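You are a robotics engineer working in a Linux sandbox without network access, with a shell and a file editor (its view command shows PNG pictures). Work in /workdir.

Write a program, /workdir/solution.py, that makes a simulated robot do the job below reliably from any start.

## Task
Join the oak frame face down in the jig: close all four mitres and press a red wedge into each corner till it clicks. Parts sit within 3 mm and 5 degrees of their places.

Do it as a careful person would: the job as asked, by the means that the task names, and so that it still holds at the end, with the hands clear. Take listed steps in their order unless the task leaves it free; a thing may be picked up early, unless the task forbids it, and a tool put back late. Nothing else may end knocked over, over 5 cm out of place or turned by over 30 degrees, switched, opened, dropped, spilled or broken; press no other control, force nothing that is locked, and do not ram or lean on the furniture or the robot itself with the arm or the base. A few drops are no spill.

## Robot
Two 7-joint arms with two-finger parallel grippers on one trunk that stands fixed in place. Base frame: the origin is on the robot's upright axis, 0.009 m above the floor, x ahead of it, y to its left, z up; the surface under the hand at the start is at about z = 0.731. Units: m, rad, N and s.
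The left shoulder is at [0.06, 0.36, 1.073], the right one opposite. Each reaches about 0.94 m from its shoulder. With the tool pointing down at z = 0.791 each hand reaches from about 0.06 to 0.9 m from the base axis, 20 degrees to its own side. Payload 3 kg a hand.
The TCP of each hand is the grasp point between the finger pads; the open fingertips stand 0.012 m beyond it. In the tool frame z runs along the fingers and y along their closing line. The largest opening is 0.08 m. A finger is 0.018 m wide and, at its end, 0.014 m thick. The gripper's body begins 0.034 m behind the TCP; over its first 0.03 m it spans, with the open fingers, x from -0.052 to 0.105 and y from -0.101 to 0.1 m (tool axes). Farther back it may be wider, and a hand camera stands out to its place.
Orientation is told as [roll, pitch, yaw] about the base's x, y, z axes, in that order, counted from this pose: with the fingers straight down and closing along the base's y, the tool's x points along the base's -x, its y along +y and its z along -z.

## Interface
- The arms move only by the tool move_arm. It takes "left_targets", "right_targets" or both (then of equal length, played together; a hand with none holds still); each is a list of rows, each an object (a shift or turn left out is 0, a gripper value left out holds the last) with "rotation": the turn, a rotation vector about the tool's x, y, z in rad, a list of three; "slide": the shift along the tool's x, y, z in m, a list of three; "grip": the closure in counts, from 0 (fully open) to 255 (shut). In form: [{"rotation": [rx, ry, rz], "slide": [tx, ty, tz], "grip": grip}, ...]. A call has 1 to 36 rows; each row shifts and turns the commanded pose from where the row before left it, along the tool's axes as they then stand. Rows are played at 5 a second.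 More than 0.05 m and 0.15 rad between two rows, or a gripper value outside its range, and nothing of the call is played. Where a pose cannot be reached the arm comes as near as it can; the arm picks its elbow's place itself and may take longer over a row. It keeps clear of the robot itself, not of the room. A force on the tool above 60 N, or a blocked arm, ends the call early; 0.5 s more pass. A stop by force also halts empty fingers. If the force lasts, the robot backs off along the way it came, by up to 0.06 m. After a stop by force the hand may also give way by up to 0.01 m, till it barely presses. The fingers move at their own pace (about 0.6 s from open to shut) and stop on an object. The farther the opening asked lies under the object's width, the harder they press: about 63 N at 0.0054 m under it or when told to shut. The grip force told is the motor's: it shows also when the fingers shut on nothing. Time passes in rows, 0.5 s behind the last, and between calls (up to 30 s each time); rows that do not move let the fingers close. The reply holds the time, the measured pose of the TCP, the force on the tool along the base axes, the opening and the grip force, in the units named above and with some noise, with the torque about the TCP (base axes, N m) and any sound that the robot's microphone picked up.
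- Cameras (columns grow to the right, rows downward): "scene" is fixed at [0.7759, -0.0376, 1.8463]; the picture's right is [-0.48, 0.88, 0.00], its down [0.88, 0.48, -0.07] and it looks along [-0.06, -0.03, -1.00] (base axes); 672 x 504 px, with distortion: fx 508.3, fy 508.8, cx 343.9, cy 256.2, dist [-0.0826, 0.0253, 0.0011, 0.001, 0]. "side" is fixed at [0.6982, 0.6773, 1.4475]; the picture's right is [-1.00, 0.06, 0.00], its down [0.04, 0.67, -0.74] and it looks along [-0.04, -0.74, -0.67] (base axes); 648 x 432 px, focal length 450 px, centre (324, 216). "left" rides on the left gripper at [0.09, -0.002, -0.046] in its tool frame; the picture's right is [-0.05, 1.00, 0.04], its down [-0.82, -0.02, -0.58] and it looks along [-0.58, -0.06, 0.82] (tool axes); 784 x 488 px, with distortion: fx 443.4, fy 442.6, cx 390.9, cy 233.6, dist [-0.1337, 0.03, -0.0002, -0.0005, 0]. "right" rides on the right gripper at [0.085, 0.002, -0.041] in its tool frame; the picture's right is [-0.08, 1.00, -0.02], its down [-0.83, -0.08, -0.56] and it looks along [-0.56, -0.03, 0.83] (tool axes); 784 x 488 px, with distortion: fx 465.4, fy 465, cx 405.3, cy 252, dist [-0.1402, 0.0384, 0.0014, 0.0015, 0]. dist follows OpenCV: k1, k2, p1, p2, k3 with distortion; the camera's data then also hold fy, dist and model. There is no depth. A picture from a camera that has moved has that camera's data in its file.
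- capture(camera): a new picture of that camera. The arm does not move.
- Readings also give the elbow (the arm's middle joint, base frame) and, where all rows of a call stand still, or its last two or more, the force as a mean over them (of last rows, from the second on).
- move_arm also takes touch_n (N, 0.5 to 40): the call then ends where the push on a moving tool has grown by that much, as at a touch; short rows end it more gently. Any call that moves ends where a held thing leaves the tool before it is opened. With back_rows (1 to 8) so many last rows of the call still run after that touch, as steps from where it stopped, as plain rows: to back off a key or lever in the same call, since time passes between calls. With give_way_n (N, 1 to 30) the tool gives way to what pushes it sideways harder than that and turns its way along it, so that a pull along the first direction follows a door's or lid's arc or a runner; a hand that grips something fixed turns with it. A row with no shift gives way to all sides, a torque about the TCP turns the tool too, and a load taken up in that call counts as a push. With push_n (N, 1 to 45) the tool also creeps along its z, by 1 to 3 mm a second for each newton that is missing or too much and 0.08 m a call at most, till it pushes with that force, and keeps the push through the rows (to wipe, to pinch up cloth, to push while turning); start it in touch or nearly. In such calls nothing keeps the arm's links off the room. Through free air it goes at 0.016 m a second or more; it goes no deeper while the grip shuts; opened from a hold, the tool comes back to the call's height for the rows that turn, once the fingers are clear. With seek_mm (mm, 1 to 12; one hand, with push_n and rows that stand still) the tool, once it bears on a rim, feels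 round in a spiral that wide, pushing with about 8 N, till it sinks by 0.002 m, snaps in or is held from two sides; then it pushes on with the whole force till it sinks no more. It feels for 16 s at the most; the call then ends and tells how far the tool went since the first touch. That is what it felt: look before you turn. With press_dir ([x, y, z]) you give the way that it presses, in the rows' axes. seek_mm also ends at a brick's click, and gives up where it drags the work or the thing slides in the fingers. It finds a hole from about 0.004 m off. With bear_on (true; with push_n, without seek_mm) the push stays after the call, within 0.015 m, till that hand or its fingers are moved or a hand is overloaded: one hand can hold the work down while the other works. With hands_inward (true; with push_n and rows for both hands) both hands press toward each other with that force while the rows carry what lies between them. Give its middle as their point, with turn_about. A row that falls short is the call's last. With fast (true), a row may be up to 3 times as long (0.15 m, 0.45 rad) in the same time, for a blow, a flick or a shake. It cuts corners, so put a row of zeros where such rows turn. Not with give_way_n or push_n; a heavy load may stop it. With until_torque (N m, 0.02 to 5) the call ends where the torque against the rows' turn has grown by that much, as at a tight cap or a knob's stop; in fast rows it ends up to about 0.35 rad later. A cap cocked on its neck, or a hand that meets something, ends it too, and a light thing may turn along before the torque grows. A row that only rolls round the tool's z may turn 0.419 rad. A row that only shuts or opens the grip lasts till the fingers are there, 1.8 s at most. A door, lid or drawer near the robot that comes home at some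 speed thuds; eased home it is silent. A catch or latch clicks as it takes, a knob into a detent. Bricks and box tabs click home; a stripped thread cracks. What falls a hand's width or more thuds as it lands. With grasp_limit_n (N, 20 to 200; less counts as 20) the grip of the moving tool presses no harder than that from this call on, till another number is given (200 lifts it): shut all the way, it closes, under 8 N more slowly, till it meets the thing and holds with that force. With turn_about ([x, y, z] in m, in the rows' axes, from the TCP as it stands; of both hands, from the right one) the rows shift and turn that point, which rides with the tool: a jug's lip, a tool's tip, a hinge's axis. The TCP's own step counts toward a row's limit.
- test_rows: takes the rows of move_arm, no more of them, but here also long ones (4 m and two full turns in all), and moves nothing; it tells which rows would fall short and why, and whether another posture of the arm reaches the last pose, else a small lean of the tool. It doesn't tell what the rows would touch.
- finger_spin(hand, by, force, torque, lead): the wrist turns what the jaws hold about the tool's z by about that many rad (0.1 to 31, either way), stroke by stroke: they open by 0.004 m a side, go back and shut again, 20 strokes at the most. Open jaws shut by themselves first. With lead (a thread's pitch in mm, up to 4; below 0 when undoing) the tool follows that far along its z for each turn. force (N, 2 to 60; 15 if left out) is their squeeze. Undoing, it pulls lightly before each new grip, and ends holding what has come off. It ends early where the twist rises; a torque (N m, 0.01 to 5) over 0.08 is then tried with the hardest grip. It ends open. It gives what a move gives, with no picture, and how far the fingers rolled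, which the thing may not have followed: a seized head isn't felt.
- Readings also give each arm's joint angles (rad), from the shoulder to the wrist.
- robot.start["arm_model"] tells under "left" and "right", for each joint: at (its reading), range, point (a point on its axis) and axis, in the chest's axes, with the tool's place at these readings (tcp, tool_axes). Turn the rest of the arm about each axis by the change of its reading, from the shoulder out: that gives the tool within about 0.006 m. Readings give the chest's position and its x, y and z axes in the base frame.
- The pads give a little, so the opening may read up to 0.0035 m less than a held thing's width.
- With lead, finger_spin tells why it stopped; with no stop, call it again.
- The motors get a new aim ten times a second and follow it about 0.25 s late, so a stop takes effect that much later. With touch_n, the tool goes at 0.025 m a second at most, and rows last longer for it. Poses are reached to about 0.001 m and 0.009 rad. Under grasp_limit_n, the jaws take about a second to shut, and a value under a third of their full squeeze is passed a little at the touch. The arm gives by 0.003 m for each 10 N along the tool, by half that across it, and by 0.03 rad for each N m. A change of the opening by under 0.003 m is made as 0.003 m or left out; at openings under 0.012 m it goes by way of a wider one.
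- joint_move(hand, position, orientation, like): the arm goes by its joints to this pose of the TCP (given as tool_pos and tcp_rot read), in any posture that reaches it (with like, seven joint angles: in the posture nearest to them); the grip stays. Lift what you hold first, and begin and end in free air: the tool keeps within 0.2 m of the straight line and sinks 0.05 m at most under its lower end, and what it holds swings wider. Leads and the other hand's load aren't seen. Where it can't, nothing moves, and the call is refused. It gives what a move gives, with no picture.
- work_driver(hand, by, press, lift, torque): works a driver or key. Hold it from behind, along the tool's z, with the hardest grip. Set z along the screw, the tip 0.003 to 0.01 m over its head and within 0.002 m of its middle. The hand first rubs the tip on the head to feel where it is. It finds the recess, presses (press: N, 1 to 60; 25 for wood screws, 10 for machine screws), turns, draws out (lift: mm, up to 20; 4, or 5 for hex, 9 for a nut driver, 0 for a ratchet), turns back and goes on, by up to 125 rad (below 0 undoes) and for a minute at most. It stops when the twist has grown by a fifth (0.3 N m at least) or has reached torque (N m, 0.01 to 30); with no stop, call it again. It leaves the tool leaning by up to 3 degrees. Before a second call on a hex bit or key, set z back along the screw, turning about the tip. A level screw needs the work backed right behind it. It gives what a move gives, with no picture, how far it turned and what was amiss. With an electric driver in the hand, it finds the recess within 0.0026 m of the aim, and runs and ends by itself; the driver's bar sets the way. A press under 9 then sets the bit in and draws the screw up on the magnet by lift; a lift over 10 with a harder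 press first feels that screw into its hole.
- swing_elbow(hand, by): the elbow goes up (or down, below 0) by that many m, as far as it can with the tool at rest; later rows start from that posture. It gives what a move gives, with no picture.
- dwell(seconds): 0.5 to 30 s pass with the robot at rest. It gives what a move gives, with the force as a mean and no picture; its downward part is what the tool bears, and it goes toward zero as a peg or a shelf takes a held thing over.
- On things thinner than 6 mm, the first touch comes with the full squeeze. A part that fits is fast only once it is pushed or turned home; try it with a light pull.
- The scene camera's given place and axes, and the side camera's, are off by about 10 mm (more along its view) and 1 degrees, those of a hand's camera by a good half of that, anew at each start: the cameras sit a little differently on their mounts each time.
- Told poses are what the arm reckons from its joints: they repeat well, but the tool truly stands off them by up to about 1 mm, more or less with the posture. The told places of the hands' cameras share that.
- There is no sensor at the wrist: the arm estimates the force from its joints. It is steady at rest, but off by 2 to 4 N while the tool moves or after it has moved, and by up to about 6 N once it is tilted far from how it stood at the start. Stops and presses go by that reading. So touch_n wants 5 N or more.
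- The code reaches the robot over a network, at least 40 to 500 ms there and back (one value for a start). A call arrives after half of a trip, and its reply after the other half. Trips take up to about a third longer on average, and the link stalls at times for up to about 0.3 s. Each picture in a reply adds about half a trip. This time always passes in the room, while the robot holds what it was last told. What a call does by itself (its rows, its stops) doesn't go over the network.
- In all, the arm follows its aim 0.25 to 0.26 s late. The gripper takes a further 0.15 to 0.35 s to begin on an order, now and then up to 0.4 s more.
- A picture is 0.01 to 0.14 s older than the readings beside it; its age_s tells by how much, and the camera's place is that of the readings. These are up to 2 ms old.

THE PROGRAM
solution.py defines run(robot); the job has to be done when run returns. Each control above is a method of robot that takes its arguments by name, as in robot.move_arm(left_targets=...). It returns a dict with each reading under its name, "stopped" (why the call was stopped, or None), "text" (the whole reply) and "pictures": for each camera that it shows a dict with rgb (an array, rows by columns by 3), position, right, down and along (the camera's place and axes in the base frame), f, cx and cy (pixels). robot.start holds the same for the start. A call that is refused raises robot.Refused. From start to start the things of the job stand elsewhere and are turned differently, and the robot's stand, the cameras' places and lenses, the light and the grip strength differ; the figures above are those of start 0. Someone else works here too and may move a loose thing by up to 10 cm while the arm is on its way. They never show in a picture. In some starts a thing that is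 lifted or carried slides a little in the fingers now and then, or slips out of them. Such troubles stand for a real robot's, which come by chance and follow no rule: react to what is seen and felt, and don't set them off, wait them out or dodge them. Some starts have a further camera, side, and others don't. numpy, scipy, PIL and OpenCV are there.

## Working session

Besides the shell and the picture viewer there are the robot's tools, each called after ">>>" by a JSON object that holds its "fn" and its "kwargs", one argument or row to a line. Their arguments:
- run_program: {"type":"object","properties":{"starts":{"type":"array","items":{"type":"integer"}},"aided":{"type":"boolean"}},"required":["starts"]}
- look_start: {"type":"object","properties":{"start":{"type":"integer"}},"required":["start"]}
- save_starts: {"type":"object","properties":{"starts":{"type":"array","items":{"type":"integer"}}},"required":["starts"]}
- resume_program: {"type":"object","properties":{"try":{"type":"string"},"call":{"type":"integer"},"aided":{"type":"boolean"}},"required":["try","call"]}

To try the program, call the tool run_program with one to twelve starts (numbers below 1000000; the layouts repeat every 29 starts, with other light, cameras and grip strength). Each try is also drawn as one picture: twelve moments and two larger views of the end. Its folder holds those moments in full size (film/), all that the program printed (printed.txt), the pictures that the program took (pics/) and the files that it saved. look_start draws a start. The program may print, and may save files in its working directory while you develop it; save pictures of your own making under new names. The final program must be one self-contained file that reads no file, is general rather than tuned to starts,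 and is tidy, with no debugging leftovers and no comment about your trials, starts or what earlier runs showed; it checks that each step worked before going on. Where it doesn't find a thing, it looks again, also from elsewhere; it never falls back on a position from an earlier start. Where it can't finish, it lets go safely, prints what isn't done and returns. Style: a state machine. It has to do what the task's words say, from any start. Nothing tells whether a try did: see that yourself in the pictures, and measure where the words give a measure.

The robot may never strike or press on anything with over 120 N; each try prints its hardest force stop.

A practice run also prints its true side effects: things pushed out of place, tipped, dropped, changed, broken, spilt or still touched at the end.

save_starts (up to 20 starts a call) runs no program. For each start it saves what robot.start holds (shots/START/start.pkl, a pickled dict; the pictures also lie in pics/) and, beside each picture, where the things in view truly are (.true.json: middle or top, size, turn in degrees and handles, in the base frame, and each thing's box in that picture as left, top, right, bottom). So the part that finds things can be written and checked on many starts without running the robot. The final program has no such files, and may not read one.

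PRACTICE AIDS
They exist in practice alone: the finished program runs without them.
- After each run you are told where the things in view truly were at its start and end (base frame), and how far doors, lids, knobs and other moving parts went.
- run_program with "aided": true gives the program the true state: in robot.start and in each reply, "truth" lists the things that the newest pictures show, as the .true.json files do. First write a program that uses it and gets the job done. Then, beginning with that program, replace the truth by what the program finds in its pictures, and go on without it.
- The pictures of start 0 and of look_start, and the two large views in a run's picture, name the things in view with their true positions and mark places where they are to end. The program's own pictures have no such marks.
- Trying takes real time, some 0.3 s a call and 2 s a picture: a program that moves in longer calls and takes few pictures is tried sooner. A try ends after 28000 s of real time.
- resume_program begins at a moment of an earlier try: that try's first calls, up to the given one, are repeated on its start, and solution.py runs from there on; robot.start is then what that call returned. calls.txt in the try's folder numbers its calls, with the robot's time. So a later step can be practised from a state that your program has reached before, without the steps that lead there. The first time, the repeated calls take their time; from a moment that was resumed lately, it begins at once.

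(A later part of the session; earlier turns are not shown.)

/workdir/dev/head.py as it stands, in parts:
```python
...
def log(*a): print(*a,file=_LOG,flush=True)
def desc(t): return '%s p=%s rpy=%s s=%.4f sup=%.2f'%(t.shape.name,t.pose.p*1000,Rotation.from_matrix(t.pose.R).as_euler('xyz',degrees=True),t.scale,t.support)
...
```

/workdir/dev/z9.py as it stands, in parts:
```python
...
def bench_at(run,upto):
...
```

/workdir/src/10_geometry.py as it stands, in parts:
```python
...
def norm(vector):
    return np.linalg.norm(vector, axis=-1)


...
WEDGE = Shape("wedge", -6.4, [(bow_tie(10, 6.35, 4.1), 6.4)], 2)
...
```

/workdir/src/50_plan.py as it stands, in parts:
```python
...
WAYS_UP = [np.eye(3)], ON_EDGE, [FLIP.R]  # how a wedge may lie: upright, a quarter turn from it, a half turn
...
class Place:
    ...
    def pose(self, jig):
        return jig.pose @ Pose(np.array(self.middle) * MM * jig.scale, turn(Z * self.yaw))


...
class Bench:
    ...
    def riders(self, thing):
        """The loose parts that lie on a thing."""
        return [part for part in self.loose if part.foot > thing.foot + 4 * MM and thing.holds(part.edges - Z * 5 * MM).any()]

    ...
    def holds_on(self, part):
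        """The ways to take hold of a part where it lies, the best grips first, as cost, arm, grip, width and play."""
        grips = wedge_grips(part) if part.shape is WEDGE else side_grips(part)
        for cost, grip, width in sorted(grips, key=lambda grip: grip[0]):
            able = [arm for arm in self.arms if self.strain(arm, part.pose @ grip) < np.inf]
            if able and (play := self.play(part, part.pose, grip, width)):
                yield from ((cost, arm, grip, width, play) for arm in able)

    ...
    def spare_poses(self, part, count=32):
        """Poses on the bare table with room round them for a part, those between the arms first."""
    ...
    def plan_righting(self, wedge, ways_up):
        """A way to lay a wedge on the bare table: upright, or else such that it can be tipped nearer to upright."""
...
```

```bash
cd /workdir && cat dev/lg.sh; dev/lg.sh 028_start876 170 | head -230
```

```text
#!/bin/bash
# lg.sh RUN : compact story of a log
grep -n -v '^  #' /workdir/runs/$1/log.txt | grep -vE ':(== (choose|sight_place|survey|pick|recover|lay_side|start_wedge|feel_wedge|press_wedge)|   (jig|seat|pocket|mouth|hover|lowered)|calib|jig guess|wedge 0)' | sed -E 's/ s=[0-9.]+//g; s/  +/ /g; s/\[ /[/g; s/(\.[0-9])[0-9]/\1/g' | cut -c1-${2:-170}
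1:== find_jig
8:== calibrate
70:== fit_jig
86: bar 0.8 [588.5 -345.1 761.0] ('long side p=[586.4 -346.0 762.3] rpy=[0. -0. -6.0] sup=0.7', np.float64(78.0242294454921))
94: seek ('long side p=[586.6 -345.3 762.3] rpy=[-0. -0. -5.9] sup=0.6', np.float64(128.1282287707784))
95: adopt long side p=[586.6 -345.3 762.3] rpy=[-0. -0. -5.9] sup=0.6 err [0.6 -0.3 -1.6 0.1]
104: adopt wedge p=[540.8 -552.9 751.1] rpy=[150.3 90. -131.2] sup=0.6 err [0.9 0.1 -1.9 14.7]
112: bar 0.8 [742.9 175.8 761.0] ('long side p=[738.7 169.8 763.9] rpy=[-0. 0. 157.6] sup=0.6', np.float64(77.0331079765816))
120: seek ('long side p=[738.7 170.3 764.1] rpy=[-0. 0. 157.6] sup=0.6', np.float64(149.0317317330184))
121: adopt long side p=[738.7 170.3 764.1] rpy=[-0. 0. 157.6] sup=0.6 err [0.8 0.4 0.2 -0.4]
122: bar 0.7 [647.0 68.1 761.0] ('short side p=[647.7 66.1 764.1] rpy=[0. 0. 174.9] sup=0.7', np.float64(81.0858228446382))
129: seek ('short side p=[647.9 66.6 764.6 ] rpy=[-0. 0. 174.9] sup=0.7', np.float64(163.105708618249))
130: adopt short side p=[647.9 66.6 764.6 ] rpy=[-0. 0. 174.9] sup=0.7 err [1. -0.3 0.6 -0.1]
131: bar 0.7 [709.9 116.1 761.0] ('short side p=[708.3 120.4 764.8] rpy=[-0. -0. -13.3] sup=0.7', np.float64(67.5252315137337))
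138: seek ('short side p=[708.6 120.9 764.4] rpy=[0. -0. -13.4] sup=0.7', np.float64(148.9932680254783))
139: adopt short side p=[708.6 120.9 764.4] rpy=[0. -0. -13.4] sup=0.7 err [0.7 -0.1 0.4 -0.5]
147: adopt wedge p=[692.7 -4.3 759.2] rpy=[-0. -0. 93.1] sup=0.7 err [0.7 0.6 0.2 0.2]
156: adopt wedge p=[548.2 56.9 759.1 ] rpy=[-0. 0. 119.3] sup=0.6 err [0.3 -0.1 0.1 -0.6]
164: adopt wedge p=[620.3 204.9 759.6] rpy=[0. 0. 14.3] sup=0.7 err [0.3 -0.1 0.7 0.3]
176: plan left short side p=[647.9 66.6 764.6 ] rpy=[-0. 0. 174.9] sup=0.7 grip [14.9 -3.4 12. ] [0. -0. 0.] [38.8 38.8] short side p=[0. 0. 0.] rpy=[0. 0. 0.] sup=0.7
192: held 0.6 [0.1 0.5 -0.3] [0.1 -0.2 0.1] err [-0.4 -0.9 -0.4 -0.2]
198: pushed [-0.2 -1.7 0.4] 2.582583309256963
224: plan right long side p=[586.6 -345.3 762.3] rpy=[-0. -0. -5.9] sup=0.6 grip [-29.8 -3.4 12. ] [0. -0. 0.] [38.8 38.8] long side p=[0. 0. 0.] rpy=[0. 0. 0.] sup=0.6
240: held 0.4 [0.1 -0.0 -1.0] [-0.2 -0.1 -0.2] err [-0.9 -0.5 1.4 0. ]
241: SLID
247: pushed [0.1 -1.7 0.4 ] 2.682583309256196
263: plan right short side p=[708.6 120.9 764.4] rpy=[0. -0. -13.4] sup=0.7 grip [-29.8 -3.4 12. ] [0. -0. 0.] [38.8 38.8] short side p=[0. 0. 0.] rpy=[0. 0. 0.] sup=0.7
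285:!! the right hand could not rise
308: bar 0.7 [700.3 107.8 761.0] ('short side p=[700.8 111.9 765.0] rpy=[-0. 0. -18.0] sup=0.7', np.float64(67.0885321947513))
316: seek ('short side p=[701.5 112.0 764.5] rpy=[-0. 0. -18.1] sup=0.6', np.float64(133.2579121817464))
317: adopt short side p=[701.5 112.0 764.5] rpy=[-0. 0. -18.1] sup=0.6 err [0.5 0. 0.5 -0.1]
321: plan right short side p=[701.5 112.0 764.5] rpy=[-0. 0. -18.1] sup=0.6 grip [-14.9 -3.4 12. ] [0. -0. 0.] [38.8 38.8] short side p=[0. 0. 0.] rpy=[0. 0. 0.] sup=0.6
350: held 0.5 [0.0 0.0 -0.0] [-0.2 -0.0 -0.1] err [-1. 0.4 0.3 0.1]
356: pushed [0.0 -1.2 0.5] 2.682583309257173
386: plan left long side p=[738.7 170.3 764.1] rpy=[-0. 0. 157.6] sup=0.6 grip [-29.8 -3.4 12. ] [0. -0. 0.] [38.8 38.8] long side p=[0. 0. 0.] rpy=[0. 0. 0.] sup=0.6
404: held 0.5 [-0.1 -0.0 -1.0] [-0.1 -0.6 -0.0] err [0.4 1. -0.6 -0.2]
405: SLID
411: pushed [0.0 -1.8 0.3] 2.582583309257425
427: plan right wedge p=[540.8 -552.9 751.1] rpy=[150.3 90. -131.2] sup=0.6 grip [-13.1 0. 5.1] [0. -52. 0.] [19.0 22.6] wedge p=[375.1 0. 752.7] rpy=[0. 22.9 180. ] sup=
442:== lay_aside
450: heldw err [-0.3 -0.3 1.5 88.9]
465: adopt wedge p=[380.0 0.7 747.9] rpy=[0. 0. 159.6] sup=0.7 err [0.1 0.8 -1.1 -89.3]
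478: plan right wedge p=[380.0 0.7 747.9] rpy=[0. 0. 159.6] sup=0.7 grip [0. -1.8 10.5] [10. -0. 0.] [29.8 29.8] wedge p=[-0. -0. 2.8] rpy=[0. 0. 0.] sup=0.7
495: heldw err [-0.2 -0.2 0.7 90. ]
501: SEEK [0.4 0.1 1.2]
510: proud -0.1 wood -0.2
516: press 15 [0.4 0.3 -0.2] [-3.1 -1.8 13.7] 0
518: press 24 [0.5 0.5 -0.2] [-3.5 -3.2 22.4] 0
520: press 31 [0.6 0.5 -0.2] [-2. -1. 28.2] 0
522: press 37 [0.6 0.5 -0.2] [-3.2 -1.1 35.1] 0
524: press 42 [0.5 0.5 -0.2] [-1.7 -1.4 39.7] 0
526: press 47 [0.5 0.5 -0.2] [-2.9 -1.2 46.5] 0
528: press 52 [0.5 0.5 -0.2] [-2.6 -2.8 50.1] 0
530: press 56 [0.5 0.5 -0.2] [-0.9 -0.5 54.2] 0
546: proud 0.0 wood -0.3
548:!! a wedge did not click
566: plan right long side p=[654.2 -162.4 766.8] rpy=[-0.0 0.0 76.0] sup=0.0 grip [26.4 -3.4 14.0] [-0. -16.0 0. ] [38.8 38.8] long side p=[439.6 0. 753.9] rpy=[0. 0. -90
585:== lay_aside
593: held 0.6 [0.2 0.4 0.3] [0.0 0.5 0.3] err [-0.5 -0.8 0.8 0.8]
594: SLID
608: seek ('long side p=[440.1 -1.4 752.7] rpy=[-0. 0. -90.5] sup=0.6', np.float64(115.5929126574911))
609: adopt long side p=[440.1 -1.4 752.7] rpy=[-0. 0. -90.5] sup=0.6 err [1.2 -0.5 -1.2 0.4]
610: adopt wedge p=[436.2 -95.7 756.4] rpy=[-180. 0. -45.5] sup=0.6 err [1.3 -0.8 -1.5 -89.6]
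624:!! no long side is in sight and within reach
641: bar 0.8 [437.8 -7.7 761.0] ('long side p=[440.2 -1.3 753.2] rpy=[-0. -0. -90.6] sup=0.6', np.float64(65.5393169356258))
648: seek ('long side p=[440.0 -1.4 752.3] rpy=[-0. 0. -90.6] sup=0.6', np.float64(117.8911241842542))
649: adopt long side p=[440.0 -1.4 752.3] rpy=[-0. 0. -90.6] sup=0.6 err [1. -0.4 -1.7 0.4]
650: adopt wedge p=[436.0 -95.7 755.9] rpy=[180. 0. -45.6] sup=0.6 err [1.1 -0.8 -2. -89.6]
659: adopt wedge p=[548.5 56.6 757.2 ] rpy=[0. 0. 119.7] sup=0.7 err [0.6 -0.3 -1.8 -0.2]
680: adopt wedge p=[692.4 -4.5 758.4] rpy=[-0. 0. 92.4] sup=0.6 err [0.5 0.4 -0.5 -0.5]
689: adopt wedge p=[620.5 204.9 759.2] rpy=[0. 0. 14.4] sup=0.6 err [0.6 -0. 0.3 0.5]
692: plan left wedge p=[436.0 -95.7 755.9] rpy=[180. 0. -45.6] sup=0.6 grip [12.5 0. -10.7] [0. -180. 0.] [19.0 22.6] wedge p=[499.8 208.5 751.2] rpy=[-180. 11.4 -90. ] s
710:== lay_aside
717: heldw err [0.1 -0.2 0.6 88.9]
731: adopt wedge p=[500.7 209.7 749.9] rpy=[-180. 0. 90.0] sup=0.7 err [0.7 -0.3 1. -90. ]
736: plan right long side p=[440.0 -1.4 752.3] rpy=[-0. 0. -90.6] sup=0.6 grip [26.4 -3.4 14.0] [-0. -16.0 0. ] [38.8 38.8] long side p=[0. 0. 0.] rpy=[0. 0. 0.] sup=0.6
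758: held 0.5 [0.5 0.0 1.4] [0.0 5.6 0.3] err [-0.2 -0. -4.5 0.1]
759: SLID
765: pushed [0.1 -1.4 0.9] 2.58258330925635
781: plan left wedge p=[500.7 209.7 749.9] rpy=[-180. 0. 90.0] sup=0.7 grip [0. 8.3 -11.3] [-160. 0. 0.] [29.8 29.8] wedge p=[380.2 2.9 751.2] rpy=[112.9 0. -180. ] sup=0
795:== lay_aside
803: heldw err [0.1 0.1 -0.3 -66.2]
817: adopt wedge p=[380.4 -1.8 749.3] rpy=[-90. 0. 0.4] sup=0.6 err [0.5 -0.8 -0.6 -44.6]
821: plan right wedge p=[380.4 -1.8 749.3] rpy=[-90. 0. 0.4] sup=0.6 grip [0. -13.1 5.1] [52. -0. 0.] [29.8 26.2] wedge p=[377.2 0. 751.3] rpy=[-22.9 0. 90. ] sup=0.6
843:== lay_aside
851: heldw err [0.5 -0.3 1.5 -2.9]
866: adopt wedge p=[379.0 -0.4 747.6] rpy=[0. 0. 92.1] sup=0.6 err [0.1 0.5 -1.3 0.1]
884: plan left wedge p=[379.0 -0.4 747.6] rpy=[0. 0. 92.1] sup=0.6 grip [0. 0. 10.7] [-0. -0. 0.] [29.8 29.8] wedge p=[-0. -0. 2.8] rpy=[0. 0. 180.] sup=0.6
909: heldw err [-0.4 0.2 0.2 -0.2]
922: proud 1.0 wood 1.5
940: plan right wedge p=[548.5 56.6 757.2 ] rpy=[0. 0. 119.7] sup=0.7 grip [0. 0. 10.7] [-0. -0. 0.] [29.8 29.8] wedge p=[-0. 0. 2.8] rpy=[0. 0. 0.] sup=0.7
957: heldw err [-0.1 -0.2 1.3 -0.3]
970: proud 1.3 wood 1.4
987: plan left wedge p=[620.5 204.9 759.2] rpy=[0. 0. 14.4] sup=0.6 grip [0. 0. 10.7] [-0. -0. 0.] [29.8 29.8] wedge p=[0. -0. 2.8] rpy=[0. 0. 0.] sup=0.6
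1004: heldw err [0.1 0.6 -0.6 0.2]
1017: proud 1.1 wood 1.8
1034: plan right wedge p=[692.4 -4.5 758.4] rpy=[-0. 0. 92.4] sup=0.6 grip [0. -0. 10.7] [0. -0. 0.] [29.8 29.8] wedge p=[0. 0. 2.8] rpy=[0. 0. 180.] sup=0.6
1060: heldw err [-0.7 0.3 0.7 0.1]
1073: proud 1.2 wood 1.7
1081: press 15 [0.2 0.5 2.3] [-4.2 -2.3 15.5] 0
1083: press 24 [0.0 0.5 1.7] [-5.2 -2.1 22.2] 1
1091: press 15 [0.8 0.1 2.1] [-2.3 -1.5 12.1] 0
1093: press 24 [0.9 0.3 1.5] [-5.5 -3.2 20. ] 1
1102: press 15 [0.4 -0.1 2.6] [-4.1 -1.6 15.5] 0
1111: press 15 [0.8 -0.0 2.3] [-5.9 -1.1 15.3] 0
1113: press 24 [0.4 0.0 2.0] [-2. -1. 21.7] 0
1115: press 31 [0.3 0.0 1.7] [-3.5 -0.2 28.8] 1
1118:== check_frame
1132:== leave
```

```bash
cd /workdir && sed -n 263,292p runs/028_start876/log.txt | cut -c1-420; sed -n 608,624p runs/028_start876/log.txt | cut -c1-200; cat dev/z9.py | head -40
```

```text
   plan right short side p=[708.68 120.92 764.44] rpy=[  0.    -0.   -13.49] s=0.9932 sup=0.72 grip [-29.8   -3.48  12.  ] [ 0. -0.  0.] [38.8 38.8] short side p=[0. 0. 0.] rpy=[0. 0. 0.] s=0.9932 sup=0.72
  #202 t=320.7 join r 0  p [646.2 -55.3 977.8] r [-19.54   3.09  95.11] F [0.9, -0.5, 1.1] E [ 217. -275. 1347.] gap 38.5 0N  
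  #203 t=322.7 join r 0  p [678.9 -16.1 965.4] r [  0.17 -15.93  33.8 ] F [1.2, 0.6, 0.5] E [ 249. -254. 1318.] gap 38.5 0N  
  #204 t=324.8 join r 0  p [711.4  23.6 952.1] r [ 19.42   2.92 -27.79] F [0.6, 0.8, -1.3] E [ 284. -236. 1276.] gap 38.5 0N  
  #205 t=327.1 join r 0  p [744.9  62.5 939.7] r [ -0.23  28.71 -90.07] F [-0.2, 1.5, -0.8] E [ 321. -224. 1215.] gap 38.5 0N  
  #206 t=328.0 move r 1  p [744.8  62.3 939.8] r [ -0.11  28.71 -89.9 ] F [-0.07, 1.42, -0.73] E [ 321. -224. 1215.] gap 38.5 0N  
  #207 capture right -> pic 49
  #208 t=329.8 join r 0  p [666.1 106.6 935.3] r [  0.    28.71 -89.9 ] F [-0.3, 3.0, -1.2] E [ 282. -213. 1262.] gap 38.5 0N  
  #209 t=330.7 move r 1  p [666.3 106.5 935.4] r [ -0.11  28.71 -89.9 ] F [-0.2, 2.94, -1.52] E [ 282. -213. 1262.] gap 38.5 0N  
  #210 capture right -> pic 50
  #211 t=332.6 join r 0  p [672.2 115.5 883.2] r [  9.    11.   -50.71] F [0.3, -0.2, -0.8] E [ 297. -187. 1217.] gap 38.5 0N  
  #212 t=334.3 join r 0  p [678.1 123.8 831.3] r [ -0.11  -0.11 -13.29] F [-0.4, 1.7, -0.1] E [ 310. -162. 1144.] gap 38.5 0N  
  #213 t=335.7 move r 3  p [678.1 123.7 831.3] r [ -0.11   0.   -13.41] F [-0.38, 1.55, -0.18] E [ 310. -162. 1144.] gap 38.5 0N  
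  #214 t=336.6 move r 1  p [678.1 123.8 831.3] r [ -0.11   0.   -13.41] F [-0.36, 1.56, -0.17] E [ 310. -162. 1144.] gap 38.5 0N  
  #215 capture right -> pic 51
   hover 0.66 short side p=[709.49 120.89 762.45] rpy=[ -0.04  -0.18 -13.28] s=0.9939 sup=0.70 err [ 1.5 -0.1 -1.6 -0.3]
  #216 t=338.1 move r 2  p [679.5 123.6 800.4] r [ -0.11   0.   -13.41] F [0.6, 1.4, 1.6] E [ 314. -160. 1123.] gap 38.5 0N  
  #217 t=341.4 move r 12 {'touch_n': 8} p [679.3 123.4 774.7] r [ -0.11   0.   -13.41] F [-0.8, 1.3, 0.0] E [ 315. -159. 1105.] gap 38.5 0N  
   lowered [-0.35 -0.97  0.34] [-0.03  0.19 -0.13]
  #218 t=343.6 move r 3  p [679.7 124.2 774.9] r [ -0.11   0.   -13.41] F [-0.98, 1.11, 0.31] E [ 315. -159. 1103.] gap 28.9 48N  
== lay_side
  #219 t=345.0 move r 3  p [679.9 124.4 828.5] r [ -0.11   0.   -13.41] F [0.9, 0.9, 0.3] E [ 311. -162. 1139.] gap 0.0 37N stopped in row 3 (right hand): the held thing left the tool; the commanded pose is now the measured one 
!! the right hand could not rise
== recover
  #220 t=346.3 move r 3  p [679.9 124.5 828.7] r [ -0.11   0.   -13.41] F [1.01, 0.98, 0.73] E [ 311. -162. 1139.] gap 0.0 37N  
  #221 t=348.2 move r 3  p [679.9 124.5 828.7] r [ -0.11   0.   -13.41] F [1.0, 0.95, 0.74] E [ 311. -162. 1139.] gap 39.0 0N  
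  #222 t=349.8 move r 4  p [679.9 124.5 858. ] r [ -0.11   0.   -13.41] F [-1.2, 1.6, -0.6] E [ 308. -164. 1154.] gap 39.0 0N  
  #223 t=351.3 join r 0  p [673.2   1.7 927.6] r [  1.32  14.09 -17.82] F [0.6, 0.9, 0.5] E [ 305. -231. 1246.] gap 39.0 0N  
  #224 t=352.6 join r 0  p [ 666.7 -121.2  997.2] r [  0.    28.48 -22.63] F [0.5, 1.8, 0.8] E [ 307. -289. 1274.] gap 39.0 0N  
  #225 t=353.6 move r 1  p [ 666.7 -121.   997. ] r [ -0.17  28.59 -22.52] F [0.38, 1.97, 0.74] E [ 308. -289. 1273.] gap 39.0 0N  
   seek ('long side p=[440.16  -1.46 752.79] rpy=[ -0.     0.   -90.56] s=0.9932 sup=0.64', np.float64(115.53929126574911))
   adopt long side p=[440.16  -1.46 752.79] rpy=[ -0.     0.   -90.56] s=0.9932 sup=0.64 err [ 1.2 -0.5 -1.2  0.4]
   adopt wedge p=[436.26 -95.78 756.47] rpy=[-180.      0.    -45.56] s=0.9932 sup=0.64 err [  1.3  -0.8  -1.5 -89.6]
  #448 t=735.6 join r 0  p [550.1 -69.4 968.2] r [ 0.17 28.82  0.11] F [0.0, 0.8, -0.2] E [ 247. -265. 1324.] gap 39.1 0N  
  #449 t=737.4 join r 0  p [651.7 -92.1 997.2] r [ 0.17 28.82  0.11] F [-1.1, 2.0, 1.1] E [ 313. -263. 1255.] gap 39.1 0N  
  #450 t=738.3 move r 1  p [651.6 -92.2 997.1] r [ 0.17 28.82  0.11] F [-0.88, 1.85, 0.88] E [ 313. -263. 1255.] gap 39.1 0N  
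  #451 capture right -> pic 87
  #452 t=740.6 join r 0  p [ 586.6 -205.1  990.5] r [ 0.23 28.71  0.11] F [-0.8, 1.9, 0.5] E [ 248. -313. 1336.] gap 39.1 0N  
  #453 t=741.6 move r 1  p [ 587.1 -205.7  990.7] r [ 0.17 28.82  0.11] F [-0.59, 1.86, 0.67] E [ 249. -313. 1335.] gap 39.1 0N  
  #454 capture right -> pic 88
   jig jig p=[ 589.84 -147.02  755.19] rpy=[-0.05  0.04 75.86] s=0.9932 sup=0.76 err [ 0.8 -1.  -1.8 -0.1]
   seat long side p=[ 0.31 -0.27 -0.25] rpy=[-0. -0. -0.] s=0.9932 sup=0.66 0.47742758367841215 0.031005098967281763
   seat short side p=[ 0.31 -0.27  0.06] rpy=[-0.    0.    0.08] s=0.9932 sup=0.74 0.5257999612051493 0.018322524904730075
   seat short side p=[-0.08 -0.41 -0.19] rpy=[ 0.   -0.    0.03] s=0.9932 sup=0.67 0.49733008019937797 -0.0008263147209686128
== survey
== choose
!! no long side is in sight and within reach
# rebuild a bench from a run's log up to a line
from z4 import *
import re
def parse(line):
    m=re.search(r'(long side|short side|wedge|jig) p=\[([^\]]*)\] rpy=\[([^\]]*)\] s=([0-9.]+)',line)
    sh={'long side':LONG,'short side':SHORT,'wedge':WEDGE,'jig':JIG}[m[1]]
    return Thing(sh,Pose(np.array(m[2].split(),float)/1000,Rotation.from_euler('xyz',np.array(m[3].split(),float),degrees=True).as_matrix()),float(m[4]))
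def bench_at(run,upto):
    L=open(f'/workdir/runs/{run}/log.txt').read().split('\n')[:upto]
    V=runviews(run); npic=max(int(l.split()[-1]) for l in L if 'capture' in l)
    V=[v for v in V[:npic+1] if v.arm]; arms=[next(v.arm for v in V if v.arm.name==n) for n in('left','right')]
    b=Bench(arms,Ground(arms[0].table))
    for v in V: b.ground.add(v)
    for l in L:
        if l.startswith('   jig '):
            b.move_jig(parse(l))
            for s in b.seats: s.part=None; s.home=False
            J=b.jig
        if l.startswith('   adopt'): b.loose.append(parse(l))
        if l.startswith('   plan'):
            t=parse(l); b.loose=[p for p in b.loose if norm(p.pose.p-t.pose.p)>.001]
        if l.startswith('!! no '): b.loose=[]
    tr={(u['name'],tuple(u['centre'])):u for v in V[-12:] for u in v.truth or ()}.values()
    for s in b.seats:
        if any('oak' in u['name'] and norm(s.pose(b.jig).p-u['centre'])<.005 for u in tr): s.part=Thing(s.shape,s.pose(b.jig),b.jig.scale); s.home=True
    return b
if __name__=='__main__':
  for run,upto in(('026_start4',422),('026_start14',547)):
    b=bench_at(run,upto); print(desc(b.jig),[s.home for s in b.seats])
    for side in b.loose:
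        if side.shape is WEDGE: continue
        print(desc(side),quarter_turns(side),len(b.riders(side)))
        H=list(b.holds_on(side)); S=list(side_grips(side.at(Pose()))); P=[(h,s) for h in H for s in S if can_share(h[2],s[1])]
        print(len(H),len(P),[(*s.p[:2].round(2),round(np.degrees(heading(s.R[:,0])))) for s in b.spare_poses(side)][::3])
        t=time.time(); c=b.plan_aside(side,[s for s in b.seats if s.shape is side.shape][0]); print(c and (c.arm.name,c.goal.p,c.onward and c.onward.goal.p),time.time()-t)
        print(sum(bool(b.meeting_pose((h[1],h[2]),([a for a in b.arms if a is not h[1]][0],s[1]))) for h,s in P[::5]))
```

```bash
cd /workdir/dev && export OMP_NUM_THREADS=1 OPENBLAS_NUM_THREADS=1 && cat > z10.py <<'E'
from z9 import *
for upto in (623,691):
    b=bench_at('028_start876',upto)
    for p in b.loose: print(desc(p),len(b.riders(p)))
    w=[p for p in b.loose if p.shape is WEDGE and p.pose.R[2,2]<0][0]
    H=list(b.holds_on(w)); print([(round(h[0],1),h[1].name,(h[2].p*1000).round(1),h[4]) for h in H])
    t=time.time(); c=b.plan_righting(w,WAYS_UP); print(c and c.goal.p,time.time()-t)
    print(sorted({tuple(s.p[:2].round(2)) for s in b.spare_poses(w)}))
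E
timeout 550 python z10.py
```

```text
wedge p=[692.72  -4.39 759.23] rpy=[ 0.    0.   93.17] s=0.9932 sup=0.00 0
wedge p=[548.25  56.9  759.1 ] rpy=[  0.     0.   119.39] s=0.9932 sup=0.00 0
wedge p=[620.33 204.93 759.66] rpy=[ 0.    0.   14.34] s=0.9932 sup=0.00 0
long side p=[440.16  -1.46 752.79] rpy=[  0.     0.   -90.56] s=0.9932 sup=0.00 1
wedge p=[436.26 -95.78 756.47] rpy=[180.     0.   -45.56] s=0.9932 sup=0.00 0
[(np.float64(3.5), 'left', array([ 12.5,   0. , -10.7]), 0.0032), (np.float64(3.5), 'left', array([ 12.5,   0. , -10.7]), 0.0032), (np.float64(3.8), 'left', array([ 12.5,   0. , -12. ]), 0.0032), (np.float64(3.8), 'left', array([ 12.5,   0. , -12. ]), 0.0032), (np.float64(4.8), 'left', array([ 12.5,   0. , -13.5]), 0.0032), (np.float64(4.8), 'left', array([ 12.5,   0. , -13.5]), 0.0032), (np.float64(6.9), 'left', array([ 12.5,   0. , -15.2]), 0.0032), (np.float64(6.9), 'left', array([ 12.5,   0. , -15.2]), 0.0032)]
None 211.08176374435425
[(np.float64(0.35), np.float64(-0.27)), (np.float64(0.35), np.float64(-0.24)), (np.float64(0.47), np.float64(0.21)), (np.float64(0.5), np.float64(0.21)), (np.float64(0.53), np.float64(0.33))]
long side p=[440.02  -1.44 752.31] rpy=[  0.    0.  -90.6] s=0.9932 sup=0.00 1
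wedge p=[436.06 -95.76 755.99] rpy=[180.    0.  -45.6] s=0.9932 sup=0.00 0
wedge p=[548.56  56.67 757.2 ] rpy=[  0.     0.   119.78] s=0.9932 sup=0.00 0
wedge p=[692.49  -4.55 758.46] rpy=[ 0.    0.   92.45] s=0.9932 sup=0.00 0
wedge p=[620.55 204.95 759.28] rpy=[ 0.    0.   14.47] s=0.9932 sup=0.00 0
[(np.float64(3.5), 'left', array([ 12.5,   0. , -10.7]), 0.0032), (np.float64(3.5), 'left', array([ 12.5,   0. , -10.7]), 0.0032), (np.float64(3.8), 'left', array([ 12.5,   0. , -12. ]), 0.0032), (np.float64(3.8), 'left', array([ 12.5,   0. , -12. ]), 0.0032), (np.float64(4.8), 'left', array([ 12.5,   0. , -13.5]), 0.0032), (np.float64(4.8), 'left', array([ 12.5,   0. , -13.5]), 0.0032), (np.float64(6.9), 'left', array([ 12.5,   0. , -15.2]), 0.0032), (np.float64(6.9), 'left', array([ 12.5,   0. , -15.2]), 0.0032)]
[0.5  0.21 0.75] 2.0182292461395264
[(np.float64(0.44), np.float64(0.24)), (np.float64(0.47), np.float64(0.21)), (np.float64(0.47), np.float64(0.24)), (np.float64(0.5), np.float64(0.21))]
```

```bash
cd /workdir && grep -h "^   press" runs/02[0-8]*/log.txt | awk '$NF>0{print $2}' | sort -n | uniq -c; grep -l "press \(47\|52\|56\|60\|66\).* 1$" runs/0[12]*/log.txt; grep -n "60 N\|force" runs/028_start876/log.txt | cut -c1-400 | head -5; grep -h -B12 "press \(52\|56\|60\|66\).* 1$" runs/02*/log.txt | grep "^   press" | head -60
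```

```text
      8 14
     20 15
     13 23
     12 24
      8 31
      4 32
      7 37
     15 40
      5 42
1103:  #805 t=1325.5 move r 5  p [ 501.  -221.4  791.1] r [ 0.   -0.11 31.51] F [-3.71, 0.04, 25.57] E [ 237. -305. 1342.] gap 7.9 4N stopped in row 5 (right hand): the force on the tool passed its limit at 60 N (the readings are from after the stop); the commanded pose is now the measured one {'heard': 'snap', 'stops so far': '1, the hardest at 60 N'}
1104:  #806 t=1327.2 move r 5  p [ 498.1 -221.6  819. ] r [-0.11 -0.23 31.51] F [-0.2, 0.5, -1.6] E [ 213. -312. 1357.] gap 0.0 0N  {'stops so far': '1, the hardest at 60 N'}
1107:  #807 t=1328.9 join r 0  p [ 635.  -255.3  817. ] r [ 0.   -0.11 31.51] F [-0.7, 1.9, 0.0] E [ 282. -319. 1309.] gap 0.0 0N  {'stops so far': '1, the hardest at 60 N'}
1108:  #808 t=1330.2 move r 3  p [ 634.6 -255.1  811. ] r [-0.11 -0.23 31.51] F [-0.11, 1.81, -0.05] E [ 285. -318. 1306.] gap 0.0 0N  {'stops so far': '1, the hardest at 60 N'}
1109:  #809 t=1333.6 move r 18 {'touch_n': 8} p [ 635.1 -255.5  792.2] r [-0.11 -0.23 31.51] F [-0.6, 1.7, 0.9] E [ 295. -316. 1296.] gap 0.0 0N stopped in row 13 (right hand): TOUCH {'stops so far': '1, the hardest at 60 N'}
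```

```bash
cd /workdir && sed -n 1094,1106p runs/028_start876/log.txt | cut -c1-300; grep -h "^  #.*gap [1-9].[0-9] " runs/02[5-8]*/log.txt | cut -c1-200 | head -20
```

```text
  #799 t=1314.0 move r 6  p [680.8 -72.7 819. ] r [-0.11 -0.11 31.51] F [2.0, 1.5, -1.7] E [ 309. -247. 1251.] gap 0.0 37N  
== choose
== press_wedge
  #800 t=1315.8 join r 0  p [ 589.9 -147.4  818.4] r [ 0.   -0.23 31.51] F [0.4, 2.7, 1.0] E [ 263. -280. 1316.] gap 0.0 37N  
  #801 t=1317.3 join r 0  p [ 499.6 -221.9  817.2] r [ 0.   -0.23 31.51] F [0.8, 3.8, -0.4] E [ 215. -312. 1356.] gap 0.0 37N  
  #802 t=1318.6 move r 3  p [ 499.8 -221.5  811.4] r [ 0.   -0.11 31.51] F [0.94, 2.64, 0.63] E [ 220. -310. 1353.] gap 0.0 37N  
  #803 t=1321.7 move r 18 {'touch_n': 8} p [ 499.9 -221.7  792.3] r [ 0.   -0.11 31.51] F [-0.1, 0.8, 2.4] E [ 235. -305. 1343.] gap 0.0 37N stopped in row 12 (right hand): TOUCH 
  #804 t=1323.8 move r 7  p [ 500.2 -221.5  791.9] r [ 0.   -0.29 31.51] F [-3.34, 0.84, 16.3] E [ 236. -305. 1343.] gap 0.0 37N  
   press 15 [ 0.46 -0.11  2.64] [-4.1 -1.6 15.5] 0
  #805 t=1325.5 move r 5  p [ 501.  -221.4  791.1] r [ 0.   -0.11 31.51] F [-3.71, 0.04, 25.57] E [ 237. -305. 1342.] gap 7.9 4N stopped in row 5 (right hand): the force on the tool passed its limit at 60 N (the readings are from after the stop); the commanded pose is now the measured one {'heard': 
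  #806 t=1327.2 move r 5  p [ 498.1 -221.6  819. ] r [-0.11 -0.23 31.51] F [-0.2, 0.5, -1.6] E [ 213. -312. 1357.] gap 0.0 0N  {'stops so far': '1, the hardest at 60 N'}
== choose
== press_wedge
  #805 t=1325.5 move r 5  p [ 501.  -221.4  791.1] r [ 0.   -0.11 31.51] F [-3.71, 0.04, 25.57] E [ 237. -305. 1342.] gap 7.9 4N stopped in row 5 (right hand): the force on the tool passed its limit a
  #516 t=752.2 move r 3  p [ 660.7 -603.3  761.3] r [   0.11   10.2  -129.89] F [-1.39, -0.5, 1.48] E [ 355. -360. 1214.] gap 9.7 64N  
```

```bash
cd /workdir && for d in runs/0*; do grep -o "the hardest at [0-9]* N" $d/log.txt 2>/dev/null | tail -1 | sed "s|^|$d |"; done | head -20; grep -c "'snap'" runs/0[12]*/log.txt | awk -F: '{s+=$2} END{print s}'; for r in 870 873 878 883 894; do grep -B1 '^!!' runs/028_start$r/log.txt | grep -v "^--" | cut -c1-260; done
```

```text
runs/010_start4 the hardest at 60 N
runs/015_start0 the hardest at 60 N
runs/020_start306 the hardest at 71 N
runs/028_start876 the hardest at 60 N
170
  #369 t=687.9 join l 0  p [724.8 163.5 815.7] r [ 0.11  0.4  -2.81] F [0.2, 0.8, 0.5] E [ 343.  333. 1234.] gap 0.0 51N stopped (left hand): the held thing left the tool; the commanded pose is now the measured one 
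!! the left arm stopped on its way
  #375 t=695.5 move l 4  p [773.3 103.2 819.6] r [ 0.    0.   75.11] F [0.2, 0.5, 0.0] E [ 369.  309. 1167.] gap 0.0 44N  
!! a wedge did not click
  #389 t=621.1 move r 4  p [815.2  -0.8 824.7] r [   0.     19.77 -179.91] F [0.6, 0.1, -1.6] E [ 350. -221. 1130.] gap 0.0 32N  
!! a wedge did not click
  #589 t=938.0 move r 4  p [528.5   0.5 793.5] r [ -0.17 -20.   177.9 ] F [0.1, 0.3, 0.1] E [ 280. -217. 1267.] gap 30.0 0N  
!! the fingers missed the wedge
  #191 t=318.2 join r 0  p [ 789.7 -270.6  835.2] r [   0.     -0.52 -177.62] F [0.0, 1.2, 0.7] E [ 353. -323. 1213.] gap 0.0 30N stopped (right hand): the held thing left the tool; the commanded pose is now the measured one 
!! the right arm stopped on its way
  #419 t=611.4 move r 4  p [ 651.5 -602.   807.9] r [   0.      0.23 -109.32] F [-0.8, -0.4, -0.1] E [ 334. -358. 1251.] gap 0.0 48N stopped in row 4 (right hand): the held thing left the tool; the commanded pose is now the measured one 
!! the right hand could not rise
   SEEK [-2.05 -3.59  4.39]
!! the wedge does not go into its pocket
  #518 t=755.1 join r 0  p [ 623.6 -502.2  820.9] r [  2.23   3.61 -87.09] F [-1.9, 0.9, 1.5] E [ 291. -352. 1304.] gap 0.0 49N stopped (right hand): the held thing left the tool; the commanded pose is now the measured one 
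!! the right arm stopped on its way
  #647 t=930.1 join r 0  p [731.2  62.9 822.4] r [ -0.57   9.51 155.27] F [-2.2, -1.0, 1.8] E [ 326. -187. 1151.] gap 0.0 49N stopped (right hand): the held thing left the tool; the commanded pose is now the measured one 
!! the right arm stopped on its way
```

```bash
cd /workdir && dev/lg.sh 028_start878 200 | grep -B14 -A8 "fingers missed"; echo; dev/lg.sh 028_start894 200 | grep -B12 -A14 "does not go"; grep -n -B22 "does not go" runs/028_start894/log.txt | cut -c1-220
```

```text
613: heldw err [1.2 0.3 0.1 88.2]
627: adopt wedge p=[515.9 -240.6 751.8] rpy=[-180. -0. 91.6] sup=0.6 err [-0.1 -0.7 -0.1 89.7]
632: plan right long side p=[515.1 1.1 757.0] rpy=[0. 0. -90.3] sup=0.7 grip [13.0 -3.4 13.1] [-0. -8.0 0. ] [38.4 38.4] long side p=[0. 0.6 1.0] rpy=[-3.4 0. 0. ] sup=0.7
649: held 0.6 [0.6 0.4 -0.3] [-0.0 -0.1 0.0] err [-1.4 -0.5 -0.7 -0.3]
655: pushed [-0. -2.9 -0. ] 3.843377147575796
674: plan right wedge p=[515.9 -240.6 751.8] rpy=[-180. -0. 91.6] sup=0.6 grip [0. 8.3 -11.3] [-160. 0. 0.] [26. 29.6] wedge p=[515.4 -2.9 754.3] rpy=[112.9 0. 0. ] sup=0.6
685:== lay_aside
693: heldw err [0.7 -0.4 0.5 -66.8]
707: adopt wedge p=[515.1 -2.5 752.8] rpy=[90. -0. 0.8] sup=0.7 err [0.2 -0.6 0.9 -45.2]
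711: plan left wedge p=[515.1 -2.5 752.8] rpy=[90. -0. 0.8] sup=0.7 grip [0. 13.1 5.1] [-52. -0. 0.] [29.6 26. ] wedge p=[512.5 0. 754.3] rpy=[22.9 0. -90. ] sup=0.7
732:== lay_aside
740: heldw err [0.7 -0.9 -1. -1.8]
755: adopt wedge p=[512.8 2.4 752.7 ] rpy=[0. 0. 88.2] sup=0.7 err [0.8 0.5 0.7 0.3]
773: plan right wedge p=[512.8 2.4 752.7 ] rpy=[0. 0. 88.2] sup=0.7 grip [0. -4.6 12.6] [20. -0. 0.] [29.6 26. ] wedge p=[-0. 0. 2.7] rpy=[0. 0. 180.] sup=0.7
795:!! the fingers missed the wedge
823: adopt wedge p=[605.4 -26.3 751.8] rpy=[-0. -0. 98.2] sup=0.7 err [0.5 -0.3 -0.1 0.2]
840: plan left wedge p=[605.4 -26.3 751.8] rpy=[-0. -0. 98.2] sup=0.7 grip [4.6 0. 12.6] [0. 20. -0.] [22.4 18.8] wedge p=[-0. 0. 2.7] rpy=[0. 0. 0.] sup=0.7
864: heldw err [1.6 1.4 -0.6 -1.5]
880: proud 0.9 wood 0.2
900: plan right wedge p=[837.4 -259.3 751.7] rpy=[0. -0. 149.3] sup=0.6 grip [0. -1.8 12.5] [-10. -0. 0.] [23.6 29.6] wedge p=[0. 0. 2.7] rpy=[0. 0. 180.] sup=0.6
918: heldw err [-1. -0.9 -0.5 0.5]
935: proud 0.0 wood 0.3
954: plan left wedge p=[771.4 285.1 762.0] rpy=[-0. -0. 70.6] sup=0.7 grip [0. -0. 10.7] [0. -0. 0.] [29.6 29.6] wedge p=[-0. -0. 2.7] rpy=[0. 0. 0.] sup=0.7

431: plan left wedge p=[627.7 222.8 755.1] rpy=[-0. 0. 147.9] sup=0.6 grip [0. -0. 10.7] [0. -0. 0.] [29.3 29.3] wedge p=[-0. -0. 2.7] rpy=[0. 0. 180.] sup=0.6
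448: heldw err [0.2 0.6 1.3 -0.2]
468: proud 1.2 wood 0.1
482: plan right wedge p=[671.6 205.4 754.4] rpy=[-0. 0. 145.9] sup=0.6 grip [0. 8.3 11.3] [-20. -0. 0.] [29.3 29.3] wedge p=[-0. 0. 2.7] rpy=[0. 0. 180.] sup=0.6
510: heldw err [0.6 0.8 0. -0.7]
524: proud 1.2 wood 0.1
538: plan right wedge p=[653.0 -598.2 745.0] rpy=[-0. -0. 70.6] sup=0.6 grip [-4. 0. 10.7] [0. 0. -0.] [22.3 22.3] wedge p=[0. -0. 2.7] rpy=[0. 0. 0.] sup=0.6
553:!! the right hand could not rise
583: adopt wedge p=[657.1 -603.7 744.6] rpy=[-0. 0. 63.6] sup=0.6 err [0.1 -0.7 -1.4 -0.3]
596: plan right wedge p=[657.1 -603.7 744.6] rpy=[-0. 0. 63.6] sup=0.6 grip [-12.5 0. 10.7] [0. -0. 0.] [22.3 22.3] wedge p=[0. -0. 2.7] rpy=[0. 0. 0.] sup=0.6
615: heldw err [0.5 -2.3 -1. 19.3]
621: SEEK [-2.0 -3.5 4.3]
622:!! the wedge does not go into its pocket
631: heldw err [-2.6 -2.2 -1.5 13.9]
665: adopt wedge p=[660.5 -604.6 745.3] rpy=[-0. 0. 50.0] sup=0.6 err [-0.5 -0.7 -0.7 0.1]
678: plan right wedge p=[660.5 -604.6 745.3] rpy=[-0. 0. 50.0] sup=0.6 grip [1.3 0. 15.6] [0. -10. 0.] [22.3 22.3] wedge p=[0. -0. 2.7] rpy=[0. 0. 0.] sup=0.6
694:!! the right arm stopped on its way
725: adopt wedge p=[821.0 -716.2 745.3] rpy=[-90. -0. 138.4] sup=0.5 err [-1. -0.3 -0.7 -44.6]
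728: plan right wedge p=[821.0 -716.2 745.3] rpy=[-90. -0. 138.4] sup=0.5 grip [4.1 -11.2 0. ] [84.5 30.7 -0. ] [22.4 22.4] wedge p=[501.7 0. 745.5] rpy=[-90. 0. 0.] sup=0.5
738:== lay_aside
747: heldw err [-0.8 -0.7 1.1 -44. ]
761: adopt wedge p=[501.4 -0. 745.4] rpy=[-90. 0. -0.9] sup=0.5 err [0.4 -1. -0.6 -45.9]
765: plan right wedge p=[501.4 -0. 745.4] rpy=[-90. 0. -0.9] sup=0.5 grip [0. -11.9 9.3] [52. -0. 0.] [25.7 29.3] wedge p=[498.8 0. 747.5] rpy=[-22.9 0. 90. ] sup=0.5
777:== lay_aside
785: heldw err [0.3 0.4 0.7 -2.3]
800: adopt wedge p=[499.3 0.0 745.2] rpy=[0. -0. 88.7] sup=0.6 err [-0.6 0. -0.8 -1.2]
812: plan right wedge p=[499.3 0.0 745.2] rpy=[0. -0. 88.7] sup=0.6 grip [0. 0. 10.7] [-0. -0. 0.] [29.3 29.3] wedge p=[0. -0. 2.7] rpy=[0. 0. 0.] sup=0.6
600-  #452 t=653.2 move r 3  p [ 651.4 -614.6  831.1] r [  -0.29    0.23 -116.31] F [-1.66, -0.46, -0.22] E [ 331. -354. 1256.] gap 21.8 0N  
601-  #453 t=654.0 move r 1  p [ 651.4 -614.6  831.1] r [  -0.29    0.23 -116.31] F [-1.67, -0.46, -0.22] E [ 331. -354. 1256.] gap 21.8 0N  
602-  #454 capture right -> pic 85
603-   hover 0.69 wedge p=[ 656.94 -603.83  745.75] rpy=[-0.01  0.02 63.83] s=0.9475 sup=0.67 err [-0.1 -0.8 -0.2 -0.2]
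604-  #455 t=655.5 move r 3  p [ 651.6 -614.9  782.8] r [  -0.23    0.23 -116.31] F [-0.2, -0.2, 0.6] E [ 347. -360. 1229.] gap 21.8 0N  
605-  #456 t=658.4 move r 11 {'touch_n': 8} p [ 651.  -614.9  756.3] r [  -0.29    0.11 -116.31] F [-0.6, -0.3, 1.0] E [ 355. -364. 1214.] gap 21.8 0N  
606-   lowered [-0.43  0.15 -0.16] [ 0.25  0.21 -0.14]
607-  #457 t=660.0 move r 3  p [ 651.  -614.9  756.4] r [  -0.29    0.23 -116.31] F [-0.48, -0.29, 1.05] E [ 355. -364. 1214.] gap 10.9 64N  
608-== start_wedge
609-  #458 t=661.5 move r 4  p [ 650.9 -614.5  818.2] r [  -0.29    0.11 -116.31] F [-0.6, -0.6, 0.2] E [ 334. -357. 1250.] gap 10.9 64N  
610-  #459 t=663.3 join r 0  p [ 608.6 -458.6  823. ] r [ -0.23   0.   -58.1 ] F [-1.5, -1.0, 0.2] E [ 273. -351. 1320.] gap 10.5 64N  
611-  #460 t=665.5 join r 0  p [ 566.3 -303.8  827.6] r [-0.11  0.11 -0.52] F [-1.7, 0.2, 1.5] E [ 240. -340. 1345.] gap 10.5 64N  
612-  #461 t=667.3 join r 0  p [ 523.3 -146.7  832.8] r [-0.23  0.   57.41] F [-1.4, -1.1, 1.1] E [ 221. -284. 1347.] gap 10.5 64N  
613-  #462 t=668.1 move r 1  p [ 523.4 -147.1  832.6] r [-0.23  0.   57.3 ] F [-1.25, -1.23, 0.99] E [ 221. -285. 1347.] gap 10.5 64N  
614-  #463 capture right -> pic 86
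615-   heldw err [ 0.5 -2.3 -1.  19.3]
616-   mouth 0.70 [-0.02  0.02 -0.17]
617-  #464 t=669.1 move r 1  p [ 523.4 -147.4  813.6] r [-0.23  0.   57.3 ] F [-1.5, 0.3, 0.9] E [ 233. -279. 1338.] gap 10.5 64N  
618-  #465 t=672.0 move r 11 {'touch_n': 8} p [ 523.4 -147.8  792.3] r [-0.23  0.11 57.3 ] F [-0.8, -0.2, 1.4] E [ 246. -273. 1327.] gap 10.5 64N stopped in row 11 (right hand): TOUCH 
619-   lowered [-0.15 -0.69  4.59] [-0.2 -0.2 -0.1]
620-  #466 t=689.2 move r 3 {'push_n': 8, 'seek_mm': 4, 'press_dir': [-0.0008959786177375677, -0.0008802106936114015, 0.9999992112254151]} p [ 521.5 -150.7  792.1] r [-0.11  0.4  60.39] F [-1.47, -1.47, 8.65] E [ 247. -2
621-   SEEK [-2.05 -3.59  4.39]
622:!! the wedge does not go into its pocket
```

```bash
cd /workdir && cat > dev/s1.py <<'E'
import glob,re,numpy as np
for f in sorted(glob.glob('/workdir/runs/0[1-9]*/log.txt')):
    L=open(f).read().split('\n')
    for i,l in enumerate(L):
        if 'held thing left' in l:
            p=np.array(re.search(r' p \[([^\]]*)\]',l)[1].split(),float)
            prev=[x for x in L[:i] if ' gap ' in x][-1]; q=np.array(re.search(r' p \[([^\]]*)\]',prev)[1].split(),float)
            pl=[x for x in L[:i] if x.startswith('   plan')]
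            if not pl: continue
            kind='wedge' if 'wedge' in pl[-1] else 'side'
            ad=[x for x in L[i:] if x.startswith('   adopt') and kind in x]
            a=np.array(re.search(r' p=\[([^\]]*)\]',ad[0])[1].split(),float) if ad else p*np.nan
            d=p[:2]-q[:2]; t=np.clip((a[:2]-q[:2])@d/(d@d+1e-9),0,1)
            print(f[14:-8],kind,l.split()[2],'way %3.0f'%np.linalg.norm(d),'z%3.0f'%p[2],'off %3.0f'%np.linalg.norm(a[:2]-q[:2]-t*d),re.search(r'gap \S+ \S+',prev)[0],re.search(r'grip \[[^\]]*\]',pl[-1])[0],ad and re.search(r'rpy=\[[^\]]*\]',ad[0])[0])
E
python dev/s1.py
```

```text
014_start21 wedge join way 113 z819 off  77 gap 18.1 60N grip [ 0.  -0.  10.7] rpy=[ 90.     0.   169.64]
018_start12 side join way   1 z828 off  80 gap 18.8 0N grip [29.24 -3.41 12.  ] rpy=[ -0.36   9.27 175.11]
018_start12 wedge move way   1 z823 off   0 gap 18.3 68N grip [ 0.   0.  10.7] rpy=[0.  0.  5.8]
018_start6 wedge join way 126 z833 off  14 gap 19.1 27N grip [ 0.   0.  10.7] rpy=[-25.08  90.   145.38]
020_start291 side join way  70 z828 off  14 gap 29.1 22N grip [-14.82  -3.46  12.  ] rpy=[ -0.54  -1.63 104.26]
020_start304 side move way   0 z835 off  46 gap 30.5 46N grip [49.48 -3.61 12.  ] rpy=[   0.      0.   -162.58]
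020_start306 side join way  56 z817 off  37 gap 31.6 33N grip [-32.16  -3.75  12.  ] rpy=[  -0.     -0.   -164.45]
020_start306 side join way 136 z818 off  58 gap 32.0 34N grip [32.16 -3.75 12.  ] rpy=[  -0.     -0.   -166.95]
020_start310 side join way  83 z826 off  31 gap 28.3 28N grip [29.09 -3.39 12.  ] rpy=[ -12.29    3.8  -176.49]
024_start18 side join way  77 z868 off nan gap 27.6 30N grip [-28.21  -3.29  12.  ] []
025_start588 wedge join way 130 z825 off  54 gap 18.5 49N grip [ 0.    1.86 10.54] rpy=[ 37.39  90.   152.36]
025_start588 wedge move way   0 z793 off 106 gap 18.2 49N grip [ 0.   11.98  9.36] rpy=[  0.    -0.   132.33]
025_start588 wedge join way  55 z825 off  21 gap 18.5 49N grip [ 0.   0.  10.7] rpy=[-90.     0.   166.73]
025_start588 wedge join way 135 z831 off  39 gap 18.5 48N grip [ 0.   4.  10.7] rpy=[-90.    -0.   111.12]
025_start596 side move way   1 z824 off nan gap 31.9 27N grip [33.82 -3.75 13.14] []
025_start605 side join way  67 z821 off  65 gap 31.6 25N grip [-51.26  -3.74  12.  ] rpy=[  -3.87    2.64 -132.22]
025_start605 wedge join way  12 z827 off  17 gap 20.5 26N grip [  0.   -12.92   8.96] rpy=[-90.    -0.   152.36]
025_start605 wedge join way  15 z825 off  42 gap 12.4 25N grip [-12.5   0.  -12. ] rpy=[-90.     0.    67.84]
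025_start605 wedge move way   0 z826 off  83 gap 20.5 25N grip [  0.   -12.69   4.62] rpy=[-0.   -0.   84.64]
025_start605 wedge move way   1 z822 off  52 gap 20.6 25N grip [ 0.   -2.08 11.82] rpy=[-90.     0.    78.27]
026_start1 side join way  74 z985 off  78 gap 20.7 59N grip [-47.27   8.06   0.  ] rpy=[ 0.   -0.    1.45]
027_start1 side move way   1 z804 off  51 gap 28.9 59N grip [50.71 -3.46 14.02] rpy=[ -0.    -0.   -15.67]
027_start1 side move way   1 z895 off 430 gap 34.4 59N grip [-14.81  -0.   -15.46] rpy=[106.9    0.02  -1.79]
028_start870 wedge join way  14 z816 off   3 gap 17.6 67N grip [ 0.  -4.  10.7] rpy=[-0.   0.  91.3]
028_start876 side move way   0 z828 off  25 gap 28.9 48N grip [-29.8   -3.48  12.  ] rpy=[ -0.     0.   -18.14]
028_start883 side join way 110 z835 off  29 gap 31.3 59N grip [-32.    -3.73  12.  ] rpy=[ -0.     0.   175.27]
028_start894 wedge move way   0 z808 off   6 gap 10.9 64N grip [-4.   0.  10.7] rpy=[-0.    0.   63.66]
028_start894 wedge join way 107 z821 off 197 gap 10.1 64N grip [ 1.3   0.   15.66] rpy=[-90.    -0.   138.43]
028_start894 wedge join way  21 z822 off  78 gap 18.3 64N grip [ 0.    2.08 11.82] rpy=[-90.     0.    68.33]
```

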